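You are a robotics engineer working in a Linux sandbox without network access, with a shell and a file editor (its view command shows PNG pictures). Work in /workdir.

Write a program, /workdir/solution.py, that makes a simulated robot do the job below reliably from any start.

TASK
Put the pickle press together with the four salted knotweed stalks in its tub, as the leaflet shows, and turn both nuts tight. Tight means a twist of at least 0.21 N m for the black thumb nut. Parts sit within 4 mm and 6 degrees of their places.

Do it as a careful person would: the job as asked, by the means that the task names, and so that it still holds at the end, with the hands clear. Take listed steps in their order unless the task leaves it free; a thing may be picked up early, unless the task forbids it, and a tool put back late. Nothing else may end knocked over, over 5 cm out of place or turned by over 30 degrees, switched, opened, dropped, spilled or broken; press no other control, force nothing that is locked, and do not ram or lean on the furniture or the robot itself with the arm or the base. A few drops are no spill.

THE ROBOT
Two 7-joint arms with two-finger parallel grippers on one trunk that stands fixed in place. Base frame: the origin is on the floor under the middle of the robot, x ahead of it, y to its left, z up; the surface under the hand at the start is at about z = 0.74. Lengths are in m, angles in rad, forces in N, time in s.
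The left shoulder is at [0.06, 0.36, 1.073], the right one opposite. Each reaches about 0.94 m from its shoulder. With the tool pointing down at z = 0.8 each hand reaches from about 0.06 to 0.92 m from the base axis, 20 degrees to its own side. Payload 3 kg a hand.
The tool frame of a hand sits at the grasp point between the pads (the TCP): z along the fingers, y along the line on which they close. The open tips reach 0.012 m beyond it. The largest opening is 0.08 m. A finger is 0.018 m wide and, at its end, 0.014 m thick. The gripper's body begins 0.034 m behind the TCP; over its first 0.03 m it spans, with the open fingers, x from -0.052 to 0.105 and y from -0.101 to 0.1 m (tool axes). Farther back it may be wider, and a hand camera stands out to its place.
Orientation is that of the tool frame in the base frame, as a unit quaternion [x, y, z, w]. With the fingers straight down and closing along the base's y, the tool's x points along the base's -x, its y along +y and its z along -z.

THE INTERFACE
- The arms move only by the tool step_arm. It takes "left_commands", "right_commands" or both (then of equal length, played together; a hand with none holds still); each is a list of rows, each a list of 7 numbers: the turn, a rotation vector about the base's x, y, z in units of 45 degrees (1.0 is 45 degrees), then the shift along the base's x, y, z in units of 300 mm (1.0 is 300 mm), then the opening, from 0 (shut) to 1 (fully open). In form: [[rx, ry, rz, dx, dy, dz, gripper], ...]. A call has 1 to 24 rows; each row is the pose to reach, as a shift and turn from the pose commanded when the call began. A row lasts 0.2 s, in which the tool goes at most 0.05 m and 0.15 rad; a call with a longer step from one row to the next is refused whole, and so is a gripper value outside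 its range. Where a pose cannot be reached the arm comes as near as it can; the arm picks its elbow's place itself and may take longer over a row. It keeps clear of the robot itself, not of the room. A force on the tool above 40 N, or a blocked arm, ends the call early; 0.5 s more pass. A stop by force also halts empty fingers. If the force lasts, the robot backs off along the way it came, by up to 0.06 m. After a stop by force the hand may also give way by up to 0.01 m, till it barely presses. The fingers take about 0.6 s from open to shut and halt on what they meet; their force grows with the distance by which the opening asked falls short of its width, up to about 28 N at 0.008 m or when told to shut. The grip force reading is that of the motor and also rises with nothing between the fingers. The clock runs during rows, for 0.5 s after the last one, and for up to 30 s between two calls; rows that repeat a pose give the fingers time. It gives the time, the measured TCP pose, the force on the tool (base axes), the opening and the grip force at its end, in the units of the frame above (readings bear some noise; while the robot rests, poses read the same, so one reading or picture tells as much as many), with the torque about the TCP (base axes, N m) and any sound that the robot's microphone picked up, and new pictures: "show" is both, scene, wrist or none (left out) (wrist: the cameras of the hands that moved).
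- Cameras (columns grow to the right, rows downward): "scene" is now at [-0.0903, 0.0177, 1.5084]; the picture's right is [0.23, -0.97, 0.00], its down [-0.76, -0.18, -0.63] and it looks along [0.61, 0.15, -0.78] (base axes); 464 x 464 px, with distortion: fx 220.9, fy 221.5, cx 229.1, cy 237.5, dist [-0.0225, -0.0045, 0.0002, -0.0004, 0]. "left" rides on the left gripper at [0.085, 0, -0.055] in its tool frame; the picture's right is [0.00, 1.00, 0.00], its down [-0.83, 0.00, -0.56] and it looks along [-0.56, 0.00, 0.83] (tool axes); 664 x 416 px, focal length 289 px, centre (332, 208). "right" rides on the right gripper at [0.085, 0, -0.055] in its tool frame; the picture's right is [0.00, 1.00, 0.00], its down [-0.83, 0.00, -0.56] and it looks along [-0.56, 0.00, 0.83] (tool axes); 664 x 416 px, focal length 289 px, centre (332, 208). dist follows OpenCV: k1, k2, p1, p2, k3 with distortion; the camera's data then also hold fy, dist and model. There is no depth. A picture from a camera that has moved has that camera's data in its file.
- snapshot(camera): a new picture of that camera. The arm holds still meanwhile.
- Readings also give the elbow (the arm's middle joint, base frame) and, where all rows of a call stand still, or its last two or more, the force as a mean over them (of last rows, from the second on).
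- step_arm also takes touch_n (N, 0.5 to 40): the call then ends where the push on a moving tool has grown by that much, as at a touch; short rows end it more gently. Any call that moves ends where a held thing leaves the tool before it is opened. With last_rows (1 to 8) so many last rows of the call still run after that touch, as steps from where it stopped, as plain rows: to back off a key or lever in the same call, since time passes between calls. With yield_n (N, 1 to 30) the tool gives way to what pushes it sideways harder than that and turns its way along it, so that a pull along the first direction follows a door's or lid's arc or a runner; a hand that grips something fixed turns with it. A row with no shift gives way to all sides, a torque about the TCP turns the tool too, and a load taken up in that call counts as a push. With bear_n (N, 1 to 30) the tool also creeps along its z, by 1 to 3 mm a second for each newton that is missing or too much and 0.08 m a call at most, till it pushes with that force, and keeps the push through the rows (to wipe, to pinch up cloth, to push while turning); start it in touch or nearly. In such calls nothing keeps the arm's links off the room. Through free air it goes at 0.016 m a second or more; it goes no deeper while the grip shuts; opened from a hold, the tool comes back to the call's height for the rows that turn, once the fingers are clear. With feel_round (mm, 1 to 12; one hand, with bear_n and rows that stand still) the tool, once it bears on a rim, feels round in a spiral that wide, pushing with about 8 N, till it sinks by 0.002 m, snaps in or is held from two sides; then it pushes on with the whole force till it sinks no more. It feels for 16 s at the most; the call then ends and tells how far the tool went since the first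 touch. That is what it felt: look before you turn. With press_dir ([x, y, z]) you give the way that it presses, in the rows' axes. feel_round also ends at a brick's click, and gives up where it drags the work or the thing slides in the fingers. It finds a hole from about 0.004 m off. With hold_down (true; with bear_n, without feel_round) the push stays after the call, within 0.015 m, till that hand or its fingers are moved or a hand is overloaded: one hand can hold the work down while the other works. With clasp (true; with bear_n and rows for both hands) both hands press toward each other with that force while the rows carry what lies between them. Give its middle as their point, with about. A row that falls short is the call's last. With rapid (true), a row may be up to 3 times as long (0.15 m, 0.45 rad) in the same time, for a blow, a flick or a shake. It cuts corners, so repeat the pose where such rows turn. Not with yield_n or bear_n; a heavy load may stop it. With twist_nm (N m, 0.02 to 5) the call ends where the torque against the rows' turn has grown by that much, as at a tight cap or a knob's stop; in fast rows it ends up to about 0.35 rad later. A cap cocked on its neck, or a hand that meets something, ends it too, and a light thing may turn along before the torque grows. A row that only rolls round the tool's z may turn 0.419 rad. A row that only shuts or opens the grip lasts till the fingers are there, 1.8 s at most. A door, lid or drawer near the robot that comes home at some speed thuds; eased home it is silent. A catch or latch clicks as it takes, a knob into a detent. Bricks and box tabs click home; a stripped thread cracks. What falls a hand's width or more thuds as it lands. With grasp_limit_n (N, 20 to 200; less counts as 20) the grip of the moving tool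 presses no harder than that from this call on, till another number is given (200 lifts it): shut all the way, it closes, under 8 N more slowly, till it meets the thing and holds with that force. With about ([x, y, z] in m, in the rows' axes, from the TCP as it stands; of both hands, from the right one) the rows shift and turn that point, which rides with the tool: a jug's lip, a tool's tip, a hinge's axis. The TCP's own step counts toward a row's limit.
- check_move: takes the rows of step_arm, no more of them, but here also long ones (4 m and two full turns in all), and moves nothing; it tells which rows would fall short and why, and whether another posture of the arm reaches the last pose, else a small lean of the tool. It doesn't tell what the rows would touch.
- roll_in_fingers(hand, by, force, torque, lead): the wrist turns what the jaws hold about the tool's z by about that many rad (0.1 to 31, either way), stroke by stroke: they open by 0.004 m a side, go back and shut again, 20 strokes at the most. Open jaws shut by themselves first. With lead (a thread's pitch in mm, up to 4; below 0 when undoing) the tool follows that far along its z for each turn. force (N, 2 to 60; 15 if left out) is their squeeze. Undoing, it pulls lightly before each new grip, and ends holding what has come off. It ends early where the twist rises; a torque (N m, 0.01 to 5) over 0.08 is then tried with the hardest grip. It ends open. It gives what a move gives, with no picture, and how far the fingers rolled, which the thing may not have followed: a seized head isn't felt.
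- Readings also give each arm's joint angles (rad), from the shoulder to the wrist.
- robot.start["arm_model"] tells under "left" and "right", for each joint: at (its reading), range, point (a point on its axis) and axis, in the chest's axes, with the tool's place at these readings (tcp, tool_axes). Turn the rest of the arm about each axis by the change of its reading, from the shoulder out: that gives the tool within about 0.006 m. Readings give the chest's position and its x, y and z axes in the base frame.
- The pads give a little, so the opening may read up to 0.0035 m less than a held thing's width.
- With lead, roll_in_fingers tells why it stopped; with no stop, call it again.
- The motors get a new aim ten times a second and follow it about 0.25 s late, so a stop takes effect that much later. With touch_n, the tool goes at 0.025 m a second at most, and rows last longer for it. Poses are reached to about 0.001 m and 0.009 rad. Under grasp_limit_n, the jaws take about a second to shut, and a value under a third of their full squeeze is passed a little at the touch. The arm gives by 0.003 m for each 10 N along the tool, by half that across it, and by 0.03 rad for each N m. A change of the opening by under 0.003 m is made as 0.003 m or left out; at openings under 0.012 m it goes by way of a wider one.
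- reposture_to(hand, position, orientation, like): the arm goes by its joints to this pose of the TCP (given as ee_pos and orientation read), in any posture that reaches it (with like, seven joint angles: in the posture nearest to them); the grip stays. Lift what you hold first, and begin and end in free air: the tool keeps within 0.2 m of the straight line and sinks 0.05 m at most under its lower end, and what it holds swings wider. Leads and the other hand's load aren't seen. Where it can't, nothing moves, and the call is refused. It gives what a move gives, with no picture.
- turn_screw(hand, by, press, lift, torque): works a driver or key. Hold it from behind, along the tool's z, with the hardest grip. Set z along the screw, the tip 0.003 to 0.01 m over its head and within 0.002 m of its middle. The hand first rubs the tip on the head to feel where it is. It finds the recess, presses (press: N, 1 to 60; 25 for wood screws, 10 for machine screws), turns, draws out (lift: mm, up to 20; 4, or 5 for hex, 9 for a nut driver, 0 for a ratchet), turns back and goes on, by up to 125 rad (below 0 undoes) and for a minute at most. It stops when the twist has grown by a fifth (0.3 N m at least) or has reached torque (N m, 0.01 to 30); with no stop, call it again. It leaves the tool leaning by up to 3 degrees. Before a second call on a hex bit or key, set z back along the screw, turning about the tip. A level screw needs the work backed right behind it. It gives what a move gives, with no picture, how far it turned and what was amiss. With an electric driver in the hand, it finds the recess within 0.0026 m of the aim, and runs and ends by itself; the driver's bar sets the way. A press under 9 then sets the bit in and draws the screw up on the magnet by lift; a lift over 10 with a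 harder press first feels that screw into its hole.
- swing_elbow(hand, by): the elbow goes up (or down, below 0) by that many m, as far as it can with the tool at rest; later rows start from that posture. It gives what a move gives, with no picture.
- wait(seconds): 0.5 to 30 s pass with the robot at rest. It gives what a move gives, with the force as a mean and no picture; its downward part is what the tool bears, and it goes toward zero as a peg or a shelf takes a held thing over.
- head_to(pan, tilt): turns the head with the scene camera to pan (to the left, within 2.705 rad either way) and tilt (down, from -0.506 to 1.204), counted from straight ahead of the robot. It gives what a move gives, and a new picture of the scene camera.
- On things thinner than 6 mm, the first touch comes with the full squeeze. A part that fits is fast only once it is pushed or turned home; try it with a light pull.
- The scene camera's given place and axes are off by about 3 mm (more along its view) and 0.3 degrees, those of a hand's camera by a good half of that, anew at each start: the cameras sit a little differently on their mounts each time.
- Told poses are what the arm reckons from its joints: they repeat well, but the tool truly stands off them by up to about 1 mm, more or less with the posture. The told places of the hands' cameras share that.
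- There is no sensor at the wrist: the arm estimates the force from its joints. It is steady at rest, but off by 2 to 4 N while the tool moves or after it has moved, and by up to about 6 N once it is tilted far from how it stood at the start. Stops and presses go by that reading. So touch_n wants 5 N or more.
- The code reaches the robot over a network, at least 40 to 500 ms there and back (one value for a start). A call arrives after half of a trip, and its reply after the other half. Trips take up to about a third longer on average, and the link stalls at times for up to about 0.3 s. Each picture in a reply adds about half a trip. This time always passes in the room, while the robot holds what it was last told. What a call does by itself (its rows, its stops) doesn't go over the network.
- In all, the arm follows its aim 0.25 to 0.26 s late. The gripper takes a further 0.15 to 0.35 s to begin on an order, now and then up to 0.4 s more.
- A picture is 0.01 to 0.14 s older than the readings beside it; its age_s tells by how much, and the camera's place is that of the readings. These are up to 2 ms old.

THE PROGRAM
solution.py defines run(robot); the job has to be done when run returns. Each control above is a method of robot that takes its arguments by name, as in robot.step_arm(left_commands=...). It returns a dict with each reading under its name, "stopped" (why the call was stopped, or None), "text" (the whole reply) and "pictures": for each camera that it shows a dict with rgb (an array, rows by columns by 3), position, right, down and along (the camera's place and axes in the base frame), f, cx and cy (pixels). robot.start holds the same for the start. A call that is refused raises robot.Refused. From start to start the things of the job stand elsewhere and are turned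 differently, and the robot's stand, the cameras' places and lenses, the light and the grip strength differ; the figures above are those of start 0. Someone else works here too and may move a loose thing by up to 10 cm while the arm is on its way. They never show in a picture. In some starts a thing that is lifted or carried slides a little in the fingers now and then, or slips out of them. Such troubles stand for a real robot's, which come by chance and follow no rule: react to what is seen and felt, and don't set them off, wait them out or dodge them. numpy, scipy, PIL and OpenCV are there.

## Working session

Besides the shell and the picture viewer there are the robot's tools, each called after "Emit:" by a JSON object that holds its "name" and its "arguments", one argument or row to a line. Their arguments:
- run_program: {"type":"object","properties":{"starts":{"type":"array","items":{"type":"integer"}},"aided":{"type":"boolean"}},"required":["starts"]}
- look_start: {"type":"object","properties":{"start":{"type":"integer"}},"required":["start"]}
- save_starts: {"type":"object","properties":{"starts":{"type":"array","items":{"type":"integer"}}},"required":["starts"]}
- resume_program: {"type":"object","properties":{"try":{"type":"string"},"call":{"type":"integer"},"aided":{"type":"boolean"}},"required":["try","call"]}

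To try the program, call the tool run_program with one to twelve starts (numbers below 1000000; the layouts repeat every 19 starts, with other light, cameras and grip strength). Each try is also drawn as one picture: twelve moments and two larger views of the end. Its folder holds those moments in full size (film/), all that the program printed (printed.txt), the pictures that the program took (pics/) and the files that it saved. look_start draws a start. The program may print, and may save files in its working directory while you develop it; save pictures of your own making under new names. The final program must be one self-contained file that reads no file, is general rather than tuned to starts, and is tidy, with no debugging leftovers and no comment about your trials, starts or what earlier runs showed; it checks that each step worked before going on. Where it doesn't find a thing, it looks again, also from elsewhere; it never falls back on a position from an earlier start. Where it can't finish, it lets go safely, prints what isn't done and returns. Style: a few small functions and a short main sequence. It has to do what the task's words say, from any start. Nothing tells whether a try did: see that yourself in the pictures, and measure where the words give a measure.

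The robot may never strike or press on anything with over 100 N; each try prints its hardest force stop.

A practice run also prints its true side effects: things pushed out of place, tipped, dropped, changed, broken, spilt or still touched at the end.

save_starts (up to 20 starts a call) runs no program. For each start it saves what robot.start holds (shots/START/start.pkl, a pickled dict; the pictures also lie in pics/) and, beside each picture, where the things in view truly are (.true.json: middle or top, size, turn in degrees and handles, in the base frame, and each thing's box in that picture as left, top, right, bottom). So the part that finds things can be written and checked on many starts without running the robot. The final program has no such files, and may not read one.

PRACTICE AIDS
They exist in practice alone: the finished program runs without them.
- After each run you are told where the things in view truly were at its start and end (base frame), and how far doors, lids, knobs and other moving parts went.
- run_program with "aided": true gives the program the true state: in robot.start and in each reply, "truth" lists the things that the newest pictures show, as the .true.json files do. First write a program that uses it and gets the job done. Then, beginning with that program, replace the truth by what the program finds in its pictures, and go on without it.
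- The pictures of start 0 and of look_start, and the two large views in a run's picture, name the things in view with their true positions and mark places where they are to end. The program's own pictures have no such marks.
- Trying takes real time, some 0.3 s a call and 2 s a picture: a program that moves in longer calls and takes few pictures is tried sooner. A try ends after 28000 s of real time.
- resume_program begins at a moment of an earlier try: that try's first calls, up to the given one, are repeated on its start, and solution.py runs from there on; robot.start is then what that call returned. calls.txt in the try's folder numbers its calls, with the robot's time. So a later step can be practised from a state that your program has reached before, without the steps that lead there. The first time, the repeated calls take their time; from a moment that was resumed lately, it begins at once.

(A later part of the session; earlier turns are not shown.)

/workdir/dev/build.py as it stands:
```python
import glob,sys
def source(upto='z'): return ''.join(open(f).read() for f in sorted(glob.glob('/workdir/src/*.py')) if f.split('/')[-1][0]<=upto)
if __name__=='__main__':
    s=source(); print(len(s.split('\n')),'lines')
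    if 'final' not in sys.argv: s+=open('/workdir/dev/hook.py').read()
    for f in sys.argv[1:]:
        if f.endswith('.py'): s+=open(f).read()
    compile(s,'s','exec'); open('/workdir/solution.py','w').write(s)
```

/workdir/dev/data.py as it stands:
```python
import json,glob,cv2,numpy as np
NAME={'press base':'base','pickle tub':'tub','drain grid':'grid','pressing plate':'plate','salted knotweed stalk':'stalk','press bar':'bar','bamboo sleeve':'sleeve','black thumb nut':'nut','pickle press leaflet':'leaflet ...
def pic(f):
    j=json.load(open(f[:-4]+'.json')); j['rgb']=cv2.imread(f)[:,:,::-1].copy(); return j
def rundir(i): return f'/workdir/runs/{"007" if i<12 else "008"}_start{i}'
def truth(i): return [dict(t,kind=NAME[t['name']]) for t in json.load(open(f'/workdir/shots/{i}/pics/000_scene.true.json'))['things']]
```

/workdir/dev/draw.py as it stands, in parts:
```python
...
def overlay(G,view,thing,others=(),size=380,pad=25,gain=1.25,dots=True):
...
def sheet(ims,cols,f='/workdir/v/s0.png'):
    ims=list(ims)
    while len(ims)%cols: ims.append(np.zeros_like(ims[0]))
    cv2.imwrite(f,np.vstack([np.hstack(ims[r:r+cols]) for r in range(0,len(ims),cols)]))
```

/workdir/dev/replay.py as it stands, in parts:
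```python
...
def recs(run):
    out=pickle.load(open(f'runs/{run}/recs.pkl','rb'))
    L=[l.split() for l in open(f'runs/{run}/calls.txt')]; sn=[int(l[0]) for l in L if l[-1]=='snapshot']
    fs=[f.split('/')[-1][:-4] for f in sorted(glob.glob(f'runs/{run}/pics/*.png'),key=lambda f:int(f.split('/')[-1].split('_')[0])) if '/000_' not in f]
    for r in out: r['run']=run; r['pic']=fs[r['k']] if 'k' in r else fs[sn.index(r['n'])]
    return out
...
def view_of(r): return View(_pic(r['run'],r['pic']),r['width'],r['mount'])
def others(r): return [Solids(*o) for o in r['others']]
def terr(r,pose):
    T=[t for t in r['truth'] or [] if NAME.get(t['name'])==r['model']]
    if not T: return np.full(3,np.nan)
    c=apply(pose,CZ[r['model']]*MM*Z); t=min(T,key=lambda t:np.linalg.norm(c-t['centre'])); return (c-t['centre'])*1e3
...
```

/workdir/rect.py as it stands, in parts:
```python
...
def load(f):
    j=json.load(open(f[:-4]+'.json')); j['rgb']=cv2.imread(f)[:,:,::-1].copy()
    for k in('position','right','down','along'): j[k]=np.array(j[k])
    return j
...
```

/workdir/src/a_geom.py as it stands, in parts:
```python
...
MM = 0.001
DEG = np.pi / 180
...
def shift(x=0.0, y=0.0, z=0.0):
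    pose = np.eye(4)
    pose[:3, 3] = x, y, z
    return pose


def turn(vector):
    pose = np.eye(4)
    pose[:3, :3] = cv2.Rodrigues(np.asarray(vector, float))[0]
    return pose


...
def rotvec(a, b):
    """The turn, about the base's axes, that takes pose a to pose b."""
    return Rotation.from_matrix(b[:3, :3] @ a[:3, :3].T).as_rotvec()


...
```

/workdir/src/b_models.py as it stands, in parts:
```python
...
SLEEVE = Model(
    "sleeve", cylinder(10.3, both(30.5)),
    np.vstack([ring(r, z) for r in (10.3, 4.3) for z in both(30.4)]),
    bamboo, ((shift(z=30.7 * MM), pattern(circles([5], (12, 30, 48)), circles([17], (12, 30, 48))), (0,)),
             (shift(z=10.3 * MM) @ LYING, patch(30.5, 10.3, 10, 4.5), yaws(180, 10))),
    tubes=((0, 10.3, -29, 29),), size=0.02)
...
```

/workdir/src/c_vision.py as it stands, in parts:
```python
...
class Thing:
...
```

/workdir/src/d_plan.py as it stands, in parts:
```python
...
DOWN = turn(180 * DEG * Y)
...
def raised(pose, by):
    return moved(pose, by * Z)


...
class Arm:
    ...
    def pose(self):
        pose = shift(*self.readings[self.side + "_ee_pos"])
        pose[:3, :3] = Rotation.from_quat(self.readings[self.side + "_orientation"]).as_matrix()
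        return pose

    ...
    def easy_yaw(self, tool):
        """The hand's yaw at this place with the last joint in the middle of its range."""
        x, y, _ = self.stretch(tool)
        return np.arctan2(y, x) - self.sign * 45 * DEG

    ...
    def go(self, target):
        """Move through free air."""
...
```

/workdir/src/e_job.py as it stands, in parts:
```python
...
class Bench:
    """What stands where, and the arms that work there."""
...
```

View /workdir/start0/pics/000_scene.png

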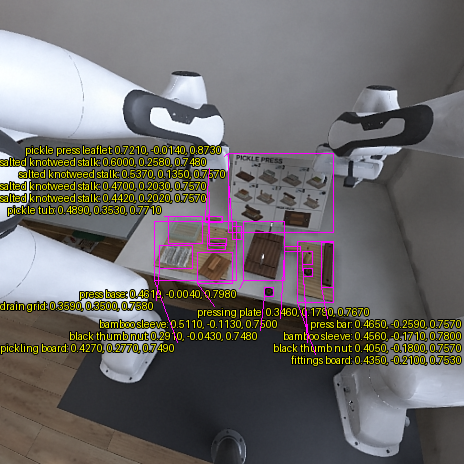

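```bash
cd /workdir && cat > /tmp/a.py <<'E'
exec(open('dev/replay.py').read())
R=recs('009_start0')+recs('009_start1')
import collections
print(collections.Counter(r['model'] for r in R))
S=[r for r in R if r['model']=='sleeve']
for i,r in enumerate(S): print(i,r['run'][-1],r['n'],r['pic'],f"{r['width']:.3f} m{r['match']:.2f}",terr(r,r['pose']).round(1),terr(r,r['out']).round(1),len(r['others']))
E
python3 /tmp/a.py
```

```text
Counter({'nut': 76, 'stalk': 48, 'sleeve': 29, 'tub': 14, 'grid': 14, 'plate': 12, 'bar': 12})
0 0 186 218_right 0.038 m0.83 [ 1.1  0.5 -0.5] [ 1.   0.5 -0.3] 14
1 0 193 226_right 0.019 m0.71 [ 1.   0.3 -0.3] [ 1.1  0.3 -0.2] 0
2 0 193 226_right 0.019 m0.86 [ 1.   0.3 -0.3] [-0.4 -0.3  1.8] 0
3 0 195 228_right 0.019 m0.86 [-0.9  0.3  2.2] [-0.9  0.3  2.3] 0
4 0 195 228_right 0.019 m0.87 [-0.9  0.3  2.2] [-1.3  0.1  2.8] 0
5 0 205 239_right 0.038 m0.86 [ 1.6  1.3 -0.6] [ 0.7  0.7 -0.1] 14
6 0 209 244_right 0.034 m0.87 [0.4 0.6 0.8] [ 0.7 -0.6  0.4] 14
7 0 240 279_right 0.034 m0.81 [ 0.5 -0.   1. ] [ 0.6 -0.5  0.9] 14
8 0 259 299_right 0.034 m0.89 [ 0.2 -0.8  2. ] [ 0.8 -0.7  1.6] 14
9 0 267 308_right 0.019 m0.73 [-0.8 -0.9  0.9] [-0.9 -0.7  0.5] 0
10 0 267 308_right 0.019 m0.89 [-0.8 -0.9  0.9] [-0.7 -0.1 -0.5] 0
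11 0 279 321_left 0.038 m0.82 [-0.7 -1.  -0.8] [-0.6 -0.2 -0.6] 14
12 0 288 330_left 0.020 m0.63 [-0.8  0.9 -0.9] [-0.6  0.5 -0.6] 0
13 0 288 330_left 0.020 m0.78 [-0.8  0.9 -0.9] [-1.   0.7  0.7] 0
14 0 290 332_left 0.020 m0.76 [-0.8  0.9  0.8] [-0.8  0.8  0.8] 0
15 0 290 332_left 0.020 m0.79 [-0.8  0.9  0.8] [-1.6  1.4  2. ] 0
16 0 300 344_left 0.038 m0.81 [-0.1  0.3 -1.5] [-0.5  0.2 -0.3] 14
17 1 174 201_right 0.038 m0.81 [-0.5 -1.  -0.5] [-0.3 -0.2 -0.2] 14
18 1 181 209_right 0.019 m0.75 [-0.2 -0.3 -0.4] [-0.1 -0.2 -0.2] 0
19 1 181 209_right 0.019 m0.85 [-0.2 -0.3 -0.4] [-0.8 -0.3  1.2] 0
20 1 183 211_right 0.019 m0.85 [-0.9 -0.8  0.7] [-0.9 -0.8  0.7] 0
21 1 183 211_right 0.019 m0.87 [-0.9 -0.8  0.7] [-1.1 -0.8  0.9] 0
22 1 189 218_right 0.038 m0.78 [ 0.4 -0.1 -1.6] [-0.7 -0.3 -0.5] 14
23 1 193 222_right 0.038 m0.89 [-0.4  0.4 -0.5] [-0.2  0.2 -0.4] 14
24 1 201 231_right 0.020 m0.76 [ 0.3 -0.1 -0.2] [ 0.5 -0.1 -0.1] 0
25 1 201 231_right 0.020 m0.79 [ 0.3 -0.1 -0.2] [ 0.3 -0.3  0.7] 0
26 1 203 233_right 0.020 m0.78 [ 0.4 -0.   0. ] [ 0.5 -0.1  0.1] 0
27 1 203 233_right 0.020 m0.78 [ 0.4 -0.   0. ] [ 0.2 -0.3  1. ] 0
28 1 212 243_right 0.038 m0.82 [-0.8  0.1 -1.3] [-0.7 -0.3  0.3] 14
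```

View /workdir/runs/009_start1/film.png

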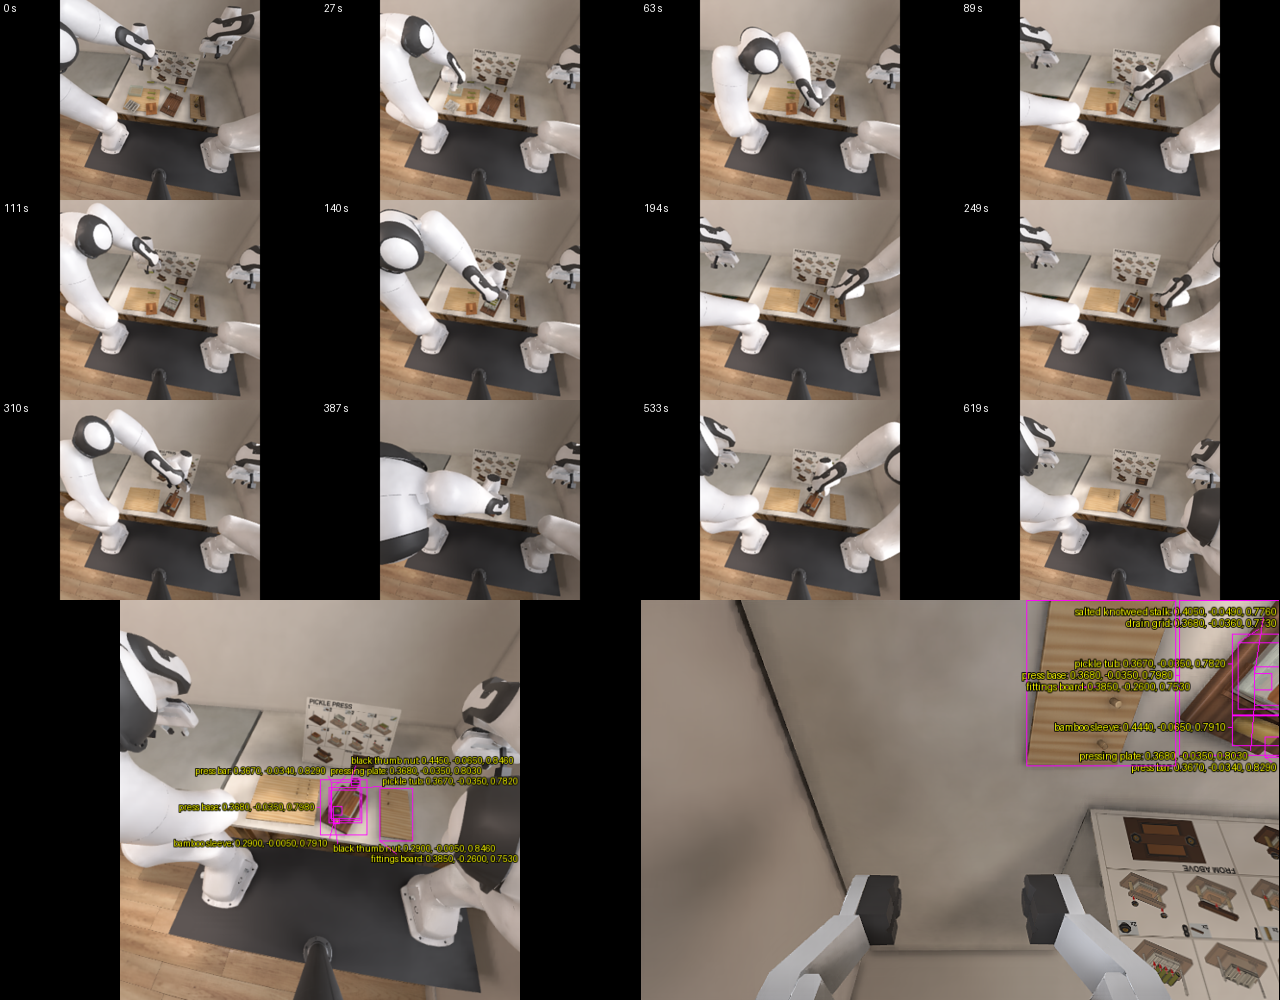

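```bash
cd /workdir && cat > /tmp/a.py <<'E'
exec(open('dev/replay.py').read())
R=recs('009_start0')+recs('009_start1')
S=[r for r in R if r['model']=='sleeve']
ims=[]
for i in (1,12,18,24,0,23,9,8):
    r=S[i]
    ims.append(draw.overlay(globals(),view_of(r),Thing(SLEEVE,r['pose'],None,r['match']),others(r),size=400,pad=8,dots=False,gain=1.5))
draw.sheet(ims,4)
E
python3 /tmp/a.py
```

```text
(no output)
```

View /workdir/v/s0.png

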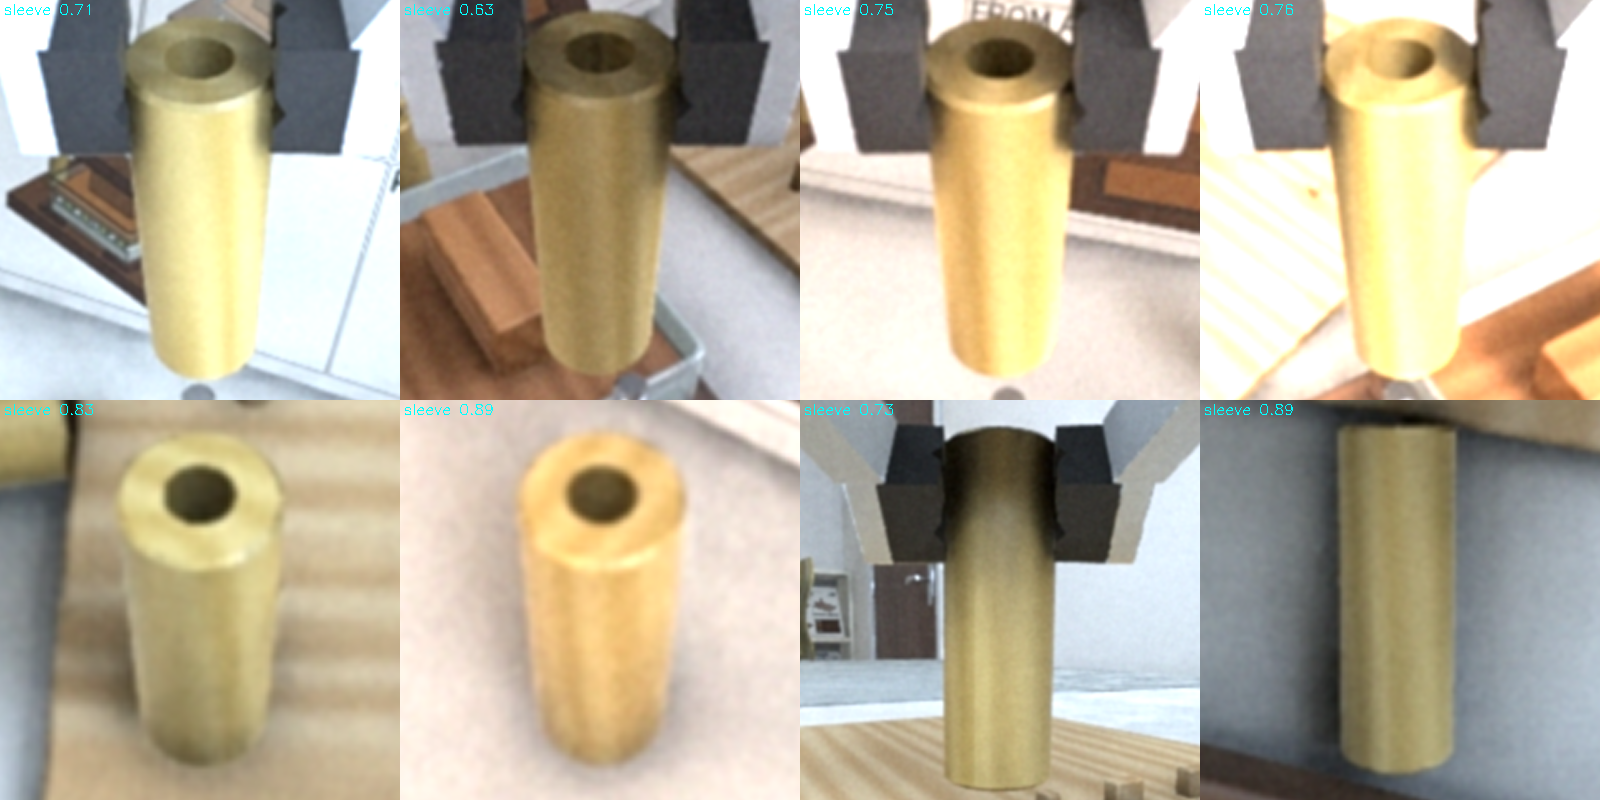

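```bash
cd /workdir && grep -l roll_in runs/00[2-6]*/solution.py; grep -n "roll_in" -B3 -A8 runs/00[56]*/solution.py | cut -c1-220 | head -60; tail -c 1500 runs/005_start0/printed.txt; sed -n 20,36p runs/009_start1/calls.txt | cut -c1-200; cat shots/0/pics/000_scene.true.json | head -c 900
```

```text
runs/004_start0/solution.py
runs/005_start0/solution.py
runs/005_start0/solution.py-43-        l=b.last; print(tag,l['t'],l[h+'_ee_pos'],'yaw %.1f'%np.degrees(np.arctan2(-b.pose(h)[1][1,0],-b.pose(h)[1][0,0])),'F',l[h+'_wrist_force'],'T',l[h+'_wrist_torque'],'w',l[h+'_gripper
runs/005_start0/solution.py-44-    def tr(): print('   ',[(t['centre'],t['yaw'],t['tilt']) for t in b.snap(h)['truth'] if 'nut' in t['name'] or 'base' in t['name']])
runs/005_start0/solution.py-45-    p,R=b.pose(h); b.move(h,p-[0,0,0.003])
runs/005_start0/solution.py:46:    b.last=robot.roll_in_fingers(hand=h,by=31,lead=1.25,force=15,torque=0.3); info('roll'); print([l for l in b.last['text'].split('\n') if not l.startswith(('left_','right_','chest','head'
runs/005_start0/solution.py:47:    b.last=robot.roll_in_fingers(hand=h,by=6,lead=1.25,force=15,torque=0.3); info('roll'); tr()
runs/005_start0/solution.py-48-    p,R=b.pose(h); b.move(h,R=Rz(rad(30))@R,g=0.6); info('back'); b.move(h,g=0,hold=1); info('shut')
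runs/005_start0/solution.py-49-    for i in range(10):
runs/005_start0/solution.py-50-        p,R=b.pose(h); b.move(h,R=Rz(rad(-2))@R,hold=2); info('twist')
runs/005_start0/solution.py-51-        if abs(b.last['right_wrist_torque'][2])>0.5: break
runs/005_start0/solution.py-52-    b.move(h,g=0.6,hold=2); info('open'); tr()
runs/005_start0/solution.py-53-    b.move(h,b.pose(h)[0]+[0,0,0.08])
24, 0.8584] yaw 1.9 F [0.3, 1.5, -0.5] T [-0.14, -0.09, 0.06] w 0.0473 0.1 None {}
shut 398.2 [0.3781, 0.0025, 0.8591] yaw 1.7 F [0.5, 0.8, -0.1] T [-0.07, -0.12, 0.04] w 0.0281 28.2 None {}
twist 399.6 [0.3781, 0.0025, 0.8591] yaw -0.3 F [0.9, 1.4, -0.8] T [-0.11, -0.1, 0.12] w 0.0281 28.0 None {}
twist 401.0 [0.3781, 0.0025, 0.8591] yaw -2.1 F [0.3, 1.5, -0.7] T [-0.05, 0.0, 0.1] w 0.0281 27.9 None {}
twist 402.4 [0.3781, 0.0025, 0.8591] yaw -4.1 F [0.7, 0.9, -0.5] T [-0.03, 0.01, 0.15] w 0.0281 28.1 None {}
twist 403.8 [0.3781, 0.0025, 0.8591] yaw -6.1 F [0.8, 1.9, -0.8] T [-0.15, 0.08, 0.2] w 0.0281 28.2 None {}
twist 405.2 [0.3781, 0.0025, 0.859] yaw -8.1 F [0.1, 1.7, -1.1] T [-0.15, 0.03, 0.24] w 0.0281 28.1 None {}
twist 406.6 [0.3781, 0.0025, 0.859] yaw -10.0 F [0.4, 2.1, -1.9] T [-0.21, 0.05, 0.14] w 0.0281 28.2 None {}
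twist 408.0 [0.3781, 0.0025, 0.859] yaw -11.9 F [0.8, 1.4, -1.7] T [-0.15, 0.07, 0.21] w 0.0281 27.0 None {}
twist 409.4 [0.3781, 0.0025, 0.859] yaw -14.2 F [0.3, 2.1, -2.0] T [-0.24, 0.03, 0.15] w 0.0281 27.8 None {}
twist 410.7 [0.3781, 0.0025, 0.859] yaw -16.1 F [0.2, 0.9, -2.5] T [-0.12, -0.01, 0.09] w 0.0281 27.6 None {}
twist 412.1 [0.3781, 0.0025, 0.859] yaw -17.9 F [-0.5, 1.1, -2.2] T [-0.11, -0.02, 0.05] w 0.0281 28.3 None {}
open 413.9 [0.3781, 0.0025, 0.859] yaw -18.4 F [-0.6, 0.9, -1.5] T [-0.12, -0.06, 0.04] w 0.0481 0.1 None {}
    [([0.46, -0.004, 0.798], -4.0, 0), ([0.378, 0.002, 0.847], -139.0, 0), ([0.291, -0.043, 0.748], -18.0, 0)]
20 25.0 s step_arm
21 25.8 s step_arm
22 27.3 s step_arm
23 28.5 s step_arm
24 29.8 s step_arm
25 31.0 s step_arm
26 34.1 s step_arm
27 34.1 s snapshot
28 36.1 s step_arm
29 36.2 s snapshot
30 37.0 s step_arm
31 37.8 s step_arm
32 38.5 s step_arm
33 39.9 s step_arm
34 41.0 s step_arm
35 42.1 s step_arm
36 43.1 s step_arm
{"time_s": 0.0, "things": [{"name": "press base", "centre": [0.461, -0.004, 0.798], "size": [0.215, 0.13, 0.116], "yaw": -5.0, "tilt": 0, "foot_top_z": [0.74, 0.856], "box": [243, 221, 284, 280]}, {"name": "pickle tub", "centre": [0.489, 0.353, 0.771], "size": [0.12, 0.1, 0.045], "yaw": -88.0, "tilt": 0, "foot_top_z": [0.749, 0.794], "box": [168, 216, 202, 243]}, {"name": "drain grid", "centre": [0.359, 0.35, 0.758], "size": [0.111, 0.089, 0.019], "yaw": -88.0, "tilt": 0, "foot_top_z": [0.749, 0.768], "box": [159, 245, 192, 268]}, {"name": "pressing plate", "centre": [0.346, 0.179, 0.767], "size": [0.111, 0.09, 0.036], "yaw": 163.0, "tilt": 0, "foot_top_z": [0.749, 0.785], "box": [197, 252, 232, 283]}, {"name": "salted knotweed stalk", "centre": [0.442, 0.202, 0.757], "size": [0.074, 0.017, 0.017], "yaw": -88.0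, "tilt": 5, "foot_top_z": [0.748, 0.767], "box": [207, 243, 225, 249]}, {"nam
```

```bash
cd /workdir && head -c 2200 runs/005_start0/printed.txt; echo; python3 -c "
import json
for t in json.load(open('shots/0/pics/000_scene.true.json'))['things']: print(t['name'],t['size'],t['foot_top_z'],t.get('tilt'))"
cat > dev/x_wander.py <<'E'

def run(robot):
    b=Bench(robot); log=open('log.txt','w')
    for arm,xy in zip(b.arms,((0.42,0.12),(0.40,-0.10))):
        p0=shift(*xy,0.99)@turn(arm.easy_yaw(shift(*xy,0.99)@DOWN)*Z)@DOWN
        arm.go(p0); arm.go(p0)
        ref=arm.pose; cmd=np.zeros(3)
        def mv(d,n=1,**k):
            nonlocal cmd
            rows=[[0,0,0,*(np.array(d)*MM/0.3),1]]*n
            arm.readings.update(robot.step_arm(**{arm.side+'_commands':rows},**k)); cmd=cmd+d
            print(arm.side,d,n,k,'t',arm.readings['t'],'err',((arm.pose[:3,3]-ref[:3,3])*1e3-cmd).round(2),'rot',(rotvec(ref,arm.pose)/DEG).round(2),arm.readings[arm.side+'_wrist_force'],file=log)
        for d in [(0,0,0),(0,0,0),(0,0,-20),(0,0,0),(0,0,-5),(0,0,-5),(0,0,-2),(0,0,-2),(0.5,0,0),(0.5,0,0),(0.5,0,0),(0,0.5,0),(0,0.5,0),(-0.5,0,0),(-0.5,0,0),(0,-1,0),(0,0,3),(0,0,-3),(0,0,3),(0,0,-3),(0,0,-5),(0,0,-5)]: mv(d)
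        for d in [(0,0,-5),(0,0,5),(0,0,-5),(0,0,-5)]: mv(d,touch_n=6)
        for d in [(0,0,5),(0,0,-5),(0,0,5),(0,0,-5)]: mv(d,3)
        arm.go(raised(arm.pose,0.1)); arm.go(arm.rest)
    log.close()
E
python3 dev/build.py final dev/x_wander.py
```

```text
roll 364.6 [0.378, 0.0024, 0.8602] yaw -44.4 F [-0.1, 0.9, -0.6] T [-0.12, -0.13, 0.18] w 0.0504 0.0 None {'fingers rolled': 16.406, 'strokes': 6}
['t: 364.6', 'fingers rolled: 16.406', 'strokes: 6']
    [([0.461, -0.004, 0.798], -4.0, 0), ([0.378, 0.002, 0.848], -132.0, 0), ([0.291, -0.043, 0.748], -18.0, 0)]
roll 394.5 [0.378, 0.0021, 0.8595] yaw -28.1 F [-1.6, 1.8, -0.8] T [-0.17, -0.23, 0.05] w 0.0503 0.0 None {'fingers rolled': 6.004, 'strokes': 3}
    [([0.46, -0.004, 0.798], -4.0, 0), ([0.378, 0.002, 0.847], -115.0, 0), ([0.291, -0.043, 0.748], -18.0, 0)]
back 396.5 [0.3781, 0.0024, 0.8584] yaw 1.9 F [0.3, 1.5, -0.5] T [-0.14, -0.09, 0.06] w 0.0473 0.1 None {}
shut 398.2 [0.3781, 0.0025, 0.8591] yaw 1.7 F [0.5, 0.8, -0.1] T [-0.07, -0.12, 0.04] w 0.0281 28.2 None {}
twist 399.6 [0.3781, 0.0025, 0.8591] yaw -0.3 F [0.9, 1.4, -0.8] T [-0.11, -0.1, 0.12] w 0.0281 28.0 None {}
twist 401.0 [0.3781, 0.0025, 0.8591] yaw -2.1 F [0.3, 1.5, -0.7] T [-0.05, 0.0, 0.1] w 0.0281 27.9 None {}
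twist 402.4 [0.3781, 0.0025, 0.8591] yaw -4.1 F [0.7, 0.9, -0.5] T [-0.03, 0.01, 0.15] w 0.0281 28.1 None {}
twist 403.8 [0.3781, 0.0025, 0.8591] yaw -6.1 F [0.8, 1.9, -0.8] T [-0.15, 0.08, 0.2] w 0.0281 28.2 None {}
twist 405.2 [0.3781, 0.0025, 0.859] yaw -8.1 F [0.1, 1.7, -1.1] T [-0.15, 0.03, 0.24] w 0.0281 28.1 None {}
twist 406.6 [0.3781, 0.0025, 0.859] yaw -10.0 F [0.4, 2.1, -1.9] T [-0.21, 0.05, 0.14] w 0.0281 28.2 None {}
twist 408.0 [0.3781, 0.0025, 0.859] yaw -11.9 F [0.8, 1.4, -1.7] T [-0.15, 0.07, 0.21] w 0.0281 27.0 None {}
twist 409.4 [0.3781, 0.0025, 0.859] yaw -14.2 F [0.3, 2.1, -2.0] T [-0.24, 0.03, 0.15] w 0.0281 27.8 None {}
twist 410.7 [0.3781, 0.0025, 0.859] yaw -16.1 F [0.2, 0.9, -2.5] T [-0.12, -0.01, 0.09] w 0.0281 27.6 None {}
twist 412.1 [0.3781, 0.0025, 0.859] yaw -17.9 F [-0.5, 1.1, -2.2] T [-0.11, -0.02, 0.05] w 0.0281 28.3 None {}
open 413.9 [0.3781, 0.0025, 0.859] yaw -18.4 F [-0.6, 0.9, -1.5] T [-0.12, -0.06, 0.04] w 0.0481 0.1 None {}
    [([0.46, -0.004, 0.798], -4.0, 0), ([0.378, 0.002, 0.847], -139.0, 0), ([0.291, -0.043, 0.748], -18.0, 0)]

press base [0.215, 0.13, 0.116] [0.74, 0.856] 0
pickle tub [0.12, 0.1, 0.045] [0.749, 0.794] 0
drain grid [0.111, 0.089, 0.019] [0.749, 0.768] 0
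pressing plate [0.111, 0.09, 0.036] [0.749, 0.785] 0
salted knotweed stalk [0.074, 0.017, 0.017] [0.748, 0.767] 5
salted knotweed stalk [0.074, 0.017, 0.017] [0.748, 0.767] 5
salted knotweed stalk [0.074, 0.017, 0.017] [0.748, 0.767] 8
salted knotweed stalk [0.074, 0.017, 0.017] [0.74, 0.757] 0
press bar [0.2, 0.032, 0.016] [0.749, 0.765] 0
bamboo sleeve [0.021, 0.021, 0.062] [0.736, 0.763] 90
bamboo sleeve [0.021, 0.021, 0.062] [0.749, 0.81] 0
black thumb nut [0.033, 0.029, 0.017] [0.749, 0.766] 0
black thumb nut [0.033, 0.029, 0.017] [0.74, 0.757] 0
pickle press leaflet [0.42, 0.193, 0.265] [0.74, 1.005] 0
pickling board [0.3, 0.25, 0.018] [0.74, 0.757] 0
fittings board [0.13, 0.25, 0.026] [0.74, 0.766] 0
1296 lines
```

Emit:
{"name": "run_program", "arguments": {
  "starts": [0],
  "aided": true
}}

```text
start 0: the program ran to its end; ended at 81 s after 68 calls; force stops 0; side effects: none; picture: runs/010_start0/film.png
truly, at the start (base frame, m): press base middle [0.461, -0.004, 0.798], turned -5.0 degrees; pickle tub middle [0.489, 0.353, 0.771], turned -88.0 degrees; drain grid middle [0.359, 0.35, 0.758], turned -88.0 degrees; pressing plate middle [0.346, 0.179, 0.767], turned 163.0 degrees; salted knotweed stalk middle [0.442, 0.202, 0.757], turned -88.0 degrees; salted knotweed stalk middle [0.47, 0.203, 0.757], turned -88.0 degrees; salted knotweed stalk middle [0.537, 0.135, 0.757], turned -147.0 degrees; salted knotweed stalk middle [0.6, 0.258, 0.748], turned 93.0 degrees; press bar middle [0.465, -0.259, 0.757], turned -5.0 degrees; bamboo sleeve middle [0.511, -0.113, 0.75], turned 10.0 degrees; bamboo sleeve middle [0.456, -0.171, 0.78], turned -70.0 degrees; black thumb nut middle [0.405, -0.18, 0.757], turned 90.0 degrees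; black thumb nut middle [0.291, -0.043, 0.748], turned -18.0 degrees; pickle press leaflet middle [0.721, -0.014, 0.873], turned -86.0 degrees; pickling board middle [0.427, 0.277, 0.749], turned -88.0 degrees; fittings board middle [0.435, -0.21, 0.753], turned -90.0 degrees
truly, at the end (base frame, m): press base middle [0.461, -0.004, 0.798], turned -5.0 degrees; pickle tub middle [0.489, 0.353, 0.771], turned -88.0 degrees; drain grid middle [0.359, 0.35, 0.758], turned -88.0 degrees; pressing plate middle [0.346, 0.179, 0.767], turned 163.0 degrees; salted knotweed stalk middle [0.442, 0.202, 0.757], turned -88.0 degrees; salted knotweed stalk middle [0.47, 0.203, 0.757], turned -88.0 degrees; salted knotweed stalk middle [0.537, 0.135, 0.757], turned -147.0 degrees; salted knotweed stalk middle [0.6, 0.258, 0.748], turned 93.0 degrees; press bar middle [0.465, -0.259, 0.757], turned -5.0 degrees; bamboo sleeve middle [0.511, -0.113, 0.75], turned 10.0 degrees; bamboo sleeve middle [0.456, -0.171, 0.78], turned -70.0 degrees; black thumb nut middle [0.405, -0.18, 0.757], turned 90.0 degrees; black thumb nut middle [0.291, -0.043, 0.748], turned -18.0 degrees; fittings board middle [0.435, -0.21, 0.753], turned -90.0 degrees; pickling board middle [0.427, 0.277, 0.749], turned -88.0 degrees
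```

```bash
cd /workdir && cut -c1-130 runs/010_start0/log.txt
```

```text
left (0, 0, 0) 1 {} t 4.7 err [0. 0. 0.] rot [0. 0. 0.] [0.2, 1.1, -0.8]
left (0, 0, 0) 1 {} t 5.7 err [0. 0. 0.] rot [0. 0. 0.] [0.1, 1.0, -0.8]
left (0, 0, -20) 1 {} t 6.7 err [-0.2 -0.1  0.5] rot [0. 0. 0.] [-0.7, 0.7, 0.9]
left (0, 0, 0) 1 {} t 7.7 err [-0.2 -0.1  0.4] rot [0. 0. 0.] [-0.4, 0.5, 0.7]
left (0, 0, -5) 1 {} t 8.7 err [-0.1 -0.2  0.2] rot [0. 0. 0.] [0.9, 1.3, 0.1]
left (0, 0, -5) 1 {} t 9.6 err [0.1 0.  0.3] rot [0. 0. 0.] [0.3, -0.2, 0.0]
left (0, 0, -2) 1 {} t 10.6 err [ 0.  -0.1  0.1] rot [0. 0. 0.] [-0.7, 0.9, 1.3]
left (0, 0, -2) 1 {} t 11.6 err [-0.2  0.   0.2] rot [0. 0. 0.] [-0.9, 2.3, 1.6]
left (0.5, 0, 0) 1 {} t 12.6 err [-0.6  0.   0.4] rot [0. 0. 0.] [-0.7, 2.3, 1.6]
left (0.5, 0, 0) 1 {} t 13.6 err [ 0.3 -0.2  0.3] rot [0. 0. 0.] [-0.5, 1.5, 1.4]
left (0.5, 0, 0) 1 {} t 14.6 err [-0.3 -0.2  0.4] rot [0. 0. 0.] [-0.8, 1.4, 1.5]
left (0, 0.5, 0) 1 {} t 15.6 err [ 0.4 -0.2  0.3] rot [0. 0. 0.] [-1.4, 0.2, -0.4]
left (0, 0.5, 0) 1 {} t 16.6 err [0.1 0.2 0.5] rot [ 0.   -0.   -0.16] [-0.3, 0.1, 0.1]
left (-0.5, 0, 0) 1 {} t 17.5 err [-0.2 -0.3  0.2] rot [0. 0. 0.] [0.2, 0.9, 0.8]
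left (-0.5, 0, 0) 1 {} t 18.5 err [-0.2 -0.3 -0. ] rot [0. 0. 0.] [0.4, -0.4, 0.3]
left (0, -1, 0) 1 {} t 19.5 err [ 0.  -0.4  0.3] rot [0. 0. 0.] [0.2, 0.6, -0.8]
left (0, 0, 3) 1 {} t 20.4 err [-0.1 -0.2  0.4] rot [0. 0. 0.] [0.6, 0.7, -1.8]
left (0, 0, -3) 1 {} t 21.4 err [-0.2 -0.5 -0. ] rot [0. 0. 0.] [0.1, 1.2, 0.4]
left (0, 0, 3) 1 {} t 22.6 err [ 0.1 -0.6  0.2] rot [0. 0. 0.] [-0.9, 0.0, -0.4]
left (0, 0, -3) 1 {} t 23.6 err [ 0.1 -0.4  0.1] rot [0. 0. 0.] [0.5, 0.8, 1.0]
left (0, 0, -5) 1 {} t 24.5 err [-0.2 -0.4 -0. ] rot [0. 0. 0.] [0.1, 0.3, 1.1]
left (0, 0, -5) 1 {} t 25.5 err [ 0.  -0.5 -0.1] rot [0. 0. 0.] [-1.0, 0.4, 1.6]
left (0, 0, -5) 1 {'touch_n': 6} t 26.5 err [-0.1 -0.6 -0.2] rot [0. 0. 0.] [-1.3, 0.5, 1.2]
left (0, 0, 5) 1 {'touch_n': 6} t 27.5 err [-0.1 -0.5  0.5] rot [0. 0. 0.] [0.3, 0.3, -0.4]
left (0, 0, -5) 1 {'touch_n': 6} t 28.4 err [-0.1 -0.6  0.1] rot [0. 0. 0.] [-1.2, 0.4, 2.4]
left (0, 0, -5) 1 {'touch_n': 6} t 29.5 err [ 0.2 -0.7 -0. ] rot [0. 0. 0.] [-0.1, 0.1, 0.1]
left (0, 0, 5) 3 {} t 30.9 err [ 0.  -0.7  0.4] rot [0. 0. 0.] [0.0, 0.6, -0.5]
left (0, 0, -5) 3 {} t 32.3 err [ 0.  -0.5  0.3] rot [0. 0. 0.] [0.6, 0.8, 0.3]
left (0, 0, 5) 3 {} t 33.6 err [ 0.1 -0.5  0.3] rot [0. 0. 0.] [1.3, 1.2, -0.8]
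left (0, 0, -5) 3 {} t 35.1 err [ 0.1 -0.9  0.3] rot [0. 0. 0.] [-0.6, 0.5, -0.2]
right (0, 0, 0) 1 {} t 45.4 err [0. 0. 0.] rot [0. 0. 0.] [-1.0, 1.9, 0.0]
right (0, 0, 0) 1 {} t 46.3 err [0. 0. 0.] rot [0. 0. 0.] [-1.0, 1.8, 0.0]
right (0, 0, -20) 1 {} t 47.3 err [0.2 0.1 0.2] rot [0. 0. 0.] [0.2, 0.4, 0.1]
right (0, 0, 0) 1 {} t 48.4 err [0.3 0.1 0.2] rot [0. 0. 0.] [0.3, 0.3, -0.1]
right (0, 0, -5) 1 {} t 49.4 err [ 0.1  0.3 -0.1] rot [0. 0. 0.] [0.6, 0.9, -0.7]
right (0, 0, -5) 1 {} t 50.4 err [ 0.2  0.2 -0.2] rot [ 0.01  0.16 -0.  ] [0.5, 0.5, -0.2]
right (0, 0, -2) 1 {} t 51.4 err [0.3 0.5 0.6] rot [0. 0. 0.] [0.5, 0.6, 0.4]
right (0, 0, -2) 1 {} t 52.4 err [0.4 0.3 0.6] rot [0. 0. 0.] [0.3, 0.6, 0.9]
right (0.5, 0, 0) 1 {} t 53.4 err [-0.1  0.3  0.6] rot [0. 0. 0.] [0.3, 0.6, 0.9]
right (0.5, 0, 0) 1 {} t 54.4 err [0.4 0.8 0.7] rot [0. 0. 0.] [0.3, 0.5, 0.8]
right (0.5, 0, 0) 1 {} t 55.5 err [-0.2  0.8  0.7] rot [0. 0. 0.] [0.2, 0.5, 0.7]
right (0, 0.5, 0) 1 {} t 56.5 err [-0.2  0.3  0.7] rot [0. 0. 0.] [0.3, 0.6, 0.8]
right (0, 0.5, 0) 1 {} t 57.5 err [0.5 0.  0.8] rot [0. 0. 0.] [0.4, 0.4, 0.2]
right (-0.5, 0, 0) 1 {} t 58.4 err [-0.1  0.6  0.8] rot [0. 0. 0.] [0.2, 0.6, 0.4]
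right (-0.5, 0, 0) 1 {} t 59.4 err [0.5 0.6 0.8] rot [0. 0. 0.] [0.3, 0.6, 0.5]
right (0, -1, 0) 1 {} t 60.5 err [0.  0.5 0.4] rot [0. 0. 0.] [0.7, 1.4, 0.5]
right (0, 0, 3) 1 {} t 61.5 err [ 0.7  0.5 -0. ] rot [0. 0. 0.] [0.2, 0.5, 0.4]
right (0, 0, -3) 1 {} t 62.5 err [0.7 0.5 1.2] rot [0. 0. 0.] [0.7, -0.2, 0.9]
right (0, 0, 3) 1 {} t 63.5 err [0.3 0.4 0.4] rot [0. 0. 0.] [2.2, -0.3, -0.6]
right (0, 0, -3) 1 {} t 64.5 err [0.4 0.5 0.8] rot [0. 0. 0.] [1.7, 0.3, -0.1]
right (0, 0, -5) 1 {} t 65.5 err [0.3 0.4 0.4] rot [0. 0. 0.] [1.9, 0.6, -1.0]
right (0, 0, -5) 1 {} t 66.5 err [0.4 0.7 0.8] rot [0. 0. 0.] [2.0, 0.2, -1.5]
right (0, 0, -5) 1 {'touch_n': 6} t 67.5 err [0.2 0.6 0.9] rot [0. 0. 0.] [1.0, -0.6, -0.8]
right (0, 0, 5) 1 {'touch_n': 6} t 68.5 err [0.2 0.4 0.2] rot [0. 0. 0.] [0.5, -0.3, -1.3]
right (0, 0, -5) 1 {'touch_n': 6} t 69.5 err [0.5 0.7 0.2] rot [0. 0. 0.] [1.1, 0.2, 0.3]
right (0, 0, -5) 1 {'touch_n': 6} t 70.5 err [ 0.5  0.9 -0.1] rot [0. 0. 0.] [1.2, 0.4, -0.5]
right (0, 0, 5) 3 {} t 71.9 err [0.5 0.6 0.6] rot [0. 0. 0.] [1.3, 1.9, -0.8]
right (0, 0, -5) 3 {} t 73.2 err [0.3 0.8 0.9] rot [0. 0. 0.] [1.4, 1.8, -0.7]
right (0, 0, 5) 3 {} t 74.6 err [0.4 0.8 0.5] rot [0. 0. 0.] [1.6, 2.1, -1.6]
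right (0, 0, -5) 3 {} t 76.0 err [0.4 0.6 0.2] rot [0. 0. 0.] [1.1, 2.8, 0.1]
```

```bash
cd /workdir && grep -n "feel_round" -B5 -A4 runs/009_start0/log.txt | grep -v "step {}\|step {'touch" | sed -E 's/"(left|right) joints allow[^]]*\],?//; s/\{.bear_n[^}]*\}//' | cut -c1-235
```

```text
35:[35 61s]   step  stopped in row 2 (left hand): it sank and bears again, or is held from { 'the left tool went since the first touch': [-0.0058, 0.0044, -0.0042], 'stopped in row 2 (left hand)': 'it sank and bears again, or is held f
37-[36 62s]  insert True lift 0.0 from d[ 1.2  0.5 12.4] r[-0.4  0.1  0.3] to d[-5.6  3.8  2.4] r[-0.2  2.   0.1]
--
230-[195 278s]  refit base m0.82 d[ 0.3 -0.2 -0. ] r[-0.1  0.1 -0. ] err[ 0.9  0.3 -0.3] yaw-5
235:[200 295s]   step  stopped in row 2 (right hand): it sank and bears again, or is held fro { 'the right tool went since the first touch': [-0.0024, -0.0038, -0.0003], 'stopped in row 2 (right hand)': 'it sank and bears again, or is 
237-[201 296s]  insert True lift 3.5 from d[ 0.1  0.  96.8] r[-0.2 -0.2  0.3] to d[-2.5 -3.8 -0.2] r[ 0.2 -0.3 -0.3]
--
328-[290 456s]  refit base m0.61 d[ 0.2 -3.9 -0.2] r[ 0.1 -0.2  0.3] err[ 0.6  3.9 -0.4] yaw-5
333:[295 479s]   step   { 'the left tool went since the first touch': [-0.0014, -0.0035, -0.0803]} T -0.07 F [-0.7, 0.3, 1.1] w 0.019 q7 0.302 z 0.8384
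335-[296 480s]  insert True lift 2.0 from d[ 0.  -0.4 97.9] r[ 0.1 -0.2 -0. ] to d[-1.1 -3.8  0.1] r[ 0.2 -1.  -0.2]
--
359-[317 510s]  hold m0.81 m0.83 d[0.  0.  0.1] r[ 0.  -0.1 -0. ] err[0.8 0.9 0.6] yaw-4
360-[317 510s]  refit base m0.65 d[ 0.4 -0.5 -0. ] r[ 0.   0.  -0.5] err[ 0.8  1.1 -0.6] yaw-5
364:[321 520s]   step  stopped in row 2 (right hand): it sank and bears again, or is held fro { 'the right tool went since the first touch': [0.0005, -0.0012, -0.0082], 'stopped in row 2 (right hand)': 'it sank and bears again, or is h
366-[322 522s]  insert True lift 0.0 from d[-0.2 -0.1 38.8] r[ 0.1  0.  -0.3] to d[ 1.1 -1.1  1.8] r[-0.2 -1.6  0.1]
```

```bash
cd /workdir && (sed -n '31,36p;231,236p;329,334p;361,365p' runs/009_start0/log.txt; grep -E "^\[20[4-8] " runs/009_start1/log.txt) | sed -E 's/"(left|right) joints allow[^]]*\],?//; s/\{.bear_n[^}]*\}//' | cut -c1-200
```

```text
[31 46s]   step {}  {} T 0.04 F [0.6, -0.1, -1.2] w 0.0028 q7 0.714 z 0.8058
[32 46s]   step {}  {} T 0.0 F [0.5, 0.6, -0.9] w 0.0028 q7 0.7 z 0.807
[33 48s]   step {'touch_n': 6} stopped in row 1 (left hand): the force on the tool changed by as much { 'stopped in row 1 (left hand)': "the force on the tool changed by as much as was asked; the comm
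[34 49s]   step {'touch_n': 6} stopped in row 1 (left hand): the force on the tool changed by as much { 'stopped in row 1 (left hand)': "the force on the tool changed by as much as was asked; the comm
[35 61s]   step  stopped in row 2 (left hand): it sank and bears again, or is held from { 'the left tool went since the first touch': [-0.0058, 0.0044, -0.0042], 'stopped in row 2 (left hand)': 'it sa
[36 62s]   step {'touch_n': 6} stopped in row 1 (left hand): the force on the tool changed by as much { 'stopped in row 1 (left hand)': "the force on the tool changed by as much as was asked; the comm
[196 280s]   step {}  {} T 0.14 F [-0.4, 0.6, 1.0] w 0.0189 q7 0.297 z 0.9205
[197 283s]   step {'touch_n': 6} stopped in row 2 (right hand): the force on the tool changed by as muc { 'stopped in row 2 (right hand)': "the force on the tool changed by as much as was asked; the c
[198 285s]   step {'touch_n': 6} stopped in row 2 (right hand): the force on the tool changed by as muc { 'stopped in row 2 (right hand)': "the force on the tool changed by as much as was asked; the c
[199 286s]   step {'touch_n': 6} stopped in row 1 (right hand): the force on the tool changed by as muc { 'stopped in row 1 (right hand)': "the force on the tool changed by as much as was asked; the c
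[200 295s]   step  stopped in row 2 (right hand): it sank and bears again, or is held fro { 'the right tool went since the first touch': [-0.0024, -0.0038, -0.0003], 'stopped in row 2 (right hand)': '
[201 296s]   step {'touch_n': 6}  {} T -0.01 F [-0.3, -0.5, -0.9] w 0.0189 q7 0.354 z 0.8235
[291 458s]   step {}  {} T -0.12 F [-0.3, 0.2, 0.9] w 0.02 q7 0.243 z 0.9215
[292 459s]   step {}  {} T -0.14 F [-1.2, 0.1, 0.6] w 0.02 q7 0.255 z 0.9213
[293 460s]   step {'touch_n': 6} stopped in row 1 (left hand): the force on the tool changed by as much { 'stopped in row 1 (left hand)': "the force on the tool changed by as much as was asked; the co
[294 461s]   step {'touch_n': 6} stopped in row 1 (left hand): the force on the tool changed by as much { 'stopped in row 1 (left hand)': "the force on the tool changed by as much as was asked; the co
[295 479s]   step   { 'the left tool went since the first touch': [-0.0014, -0.0035, -0.0803]} T -0.07 F [-0.7, 0.3, 1.1] w 0.019 q7 0.302 z 0.8384
[296 480s]   step {'touch_n': 6}  {} T -0.05 F [-0.7, 2.1, 0.5] w 0.019 q7 0.309 z 0.8235
[318 511s]   step {}  {} T 0.11 F [0.4, 1.6, -0.3] w 0.0315 q7 0.981 z 0.8746
[319 513s]   step {'touch_n': 6} stopped in row 1 (right hand): the force on the tool changed by as muc { 'stopped in row 1 (right hand)': "the force on the tool changed by as much as was asked; the c
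[320 514s]   step {'touch_n': 6} stopped in row 1 (right hand): the force on the tool changed by as muc { 'stopped in row 1 (right hand)': "the force on the tool changed by as much as was asked; the c
[321 520s]   step  stopped in row 2 (right hand): it sank and bears again, or is held fro { 'the right tool went since the first touch': [0.0005, -0.0012, -0.0082], 'stopped in row 2 (right hand)': 'i
[322 522s]   step {'touch_n': 6} stopped in row 1 (right hand): the force on the tool changed by as muc { 'stopped in row 1 (right hand)': "the force on the tool changed by as much as was asked; the c
[204 223s]   step {}  {} T 0.04 F [0.0, 2.2, 0.9] w 0.0199 q7 0.185 z 0.9218
[205 224s]   step {'touch_n': 6} stopped in row 1 (right hand): the force on the tool changed by as muc { 'stopped in row 1 (right hand)': "the force on the tool changed by as much as was asked; the c
[206 225s]   step {'touch_n': 6} stopped in row 1 (right hand): the force on the tool changed by as muc { 'stopped in row 1 (right hand)': "the force on the tool changed by as much as was asked; the c
[207 236s]   step  stopped in row 2 (right hand): it sank and bears again, or is held fro { 'the right tool went since the first touch': [0.0012, 0.0, -0.0751], 'stopped in row 2 (right hand)': 'it sa
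[208 236s]   step {'touch_n': 6}  {} T 0.1 F [0.7, -0.6, -1.4] w 0.0189 q7 0.442 z 0.823
[208 236s]  insert True lift 1.0 from d[ 0.1 -0.1 98.5] r[ 0.1  0.2 -0.3] to d[ 2.2  0.9 -0.3] r[-0.7  1.5 -0.5]
```

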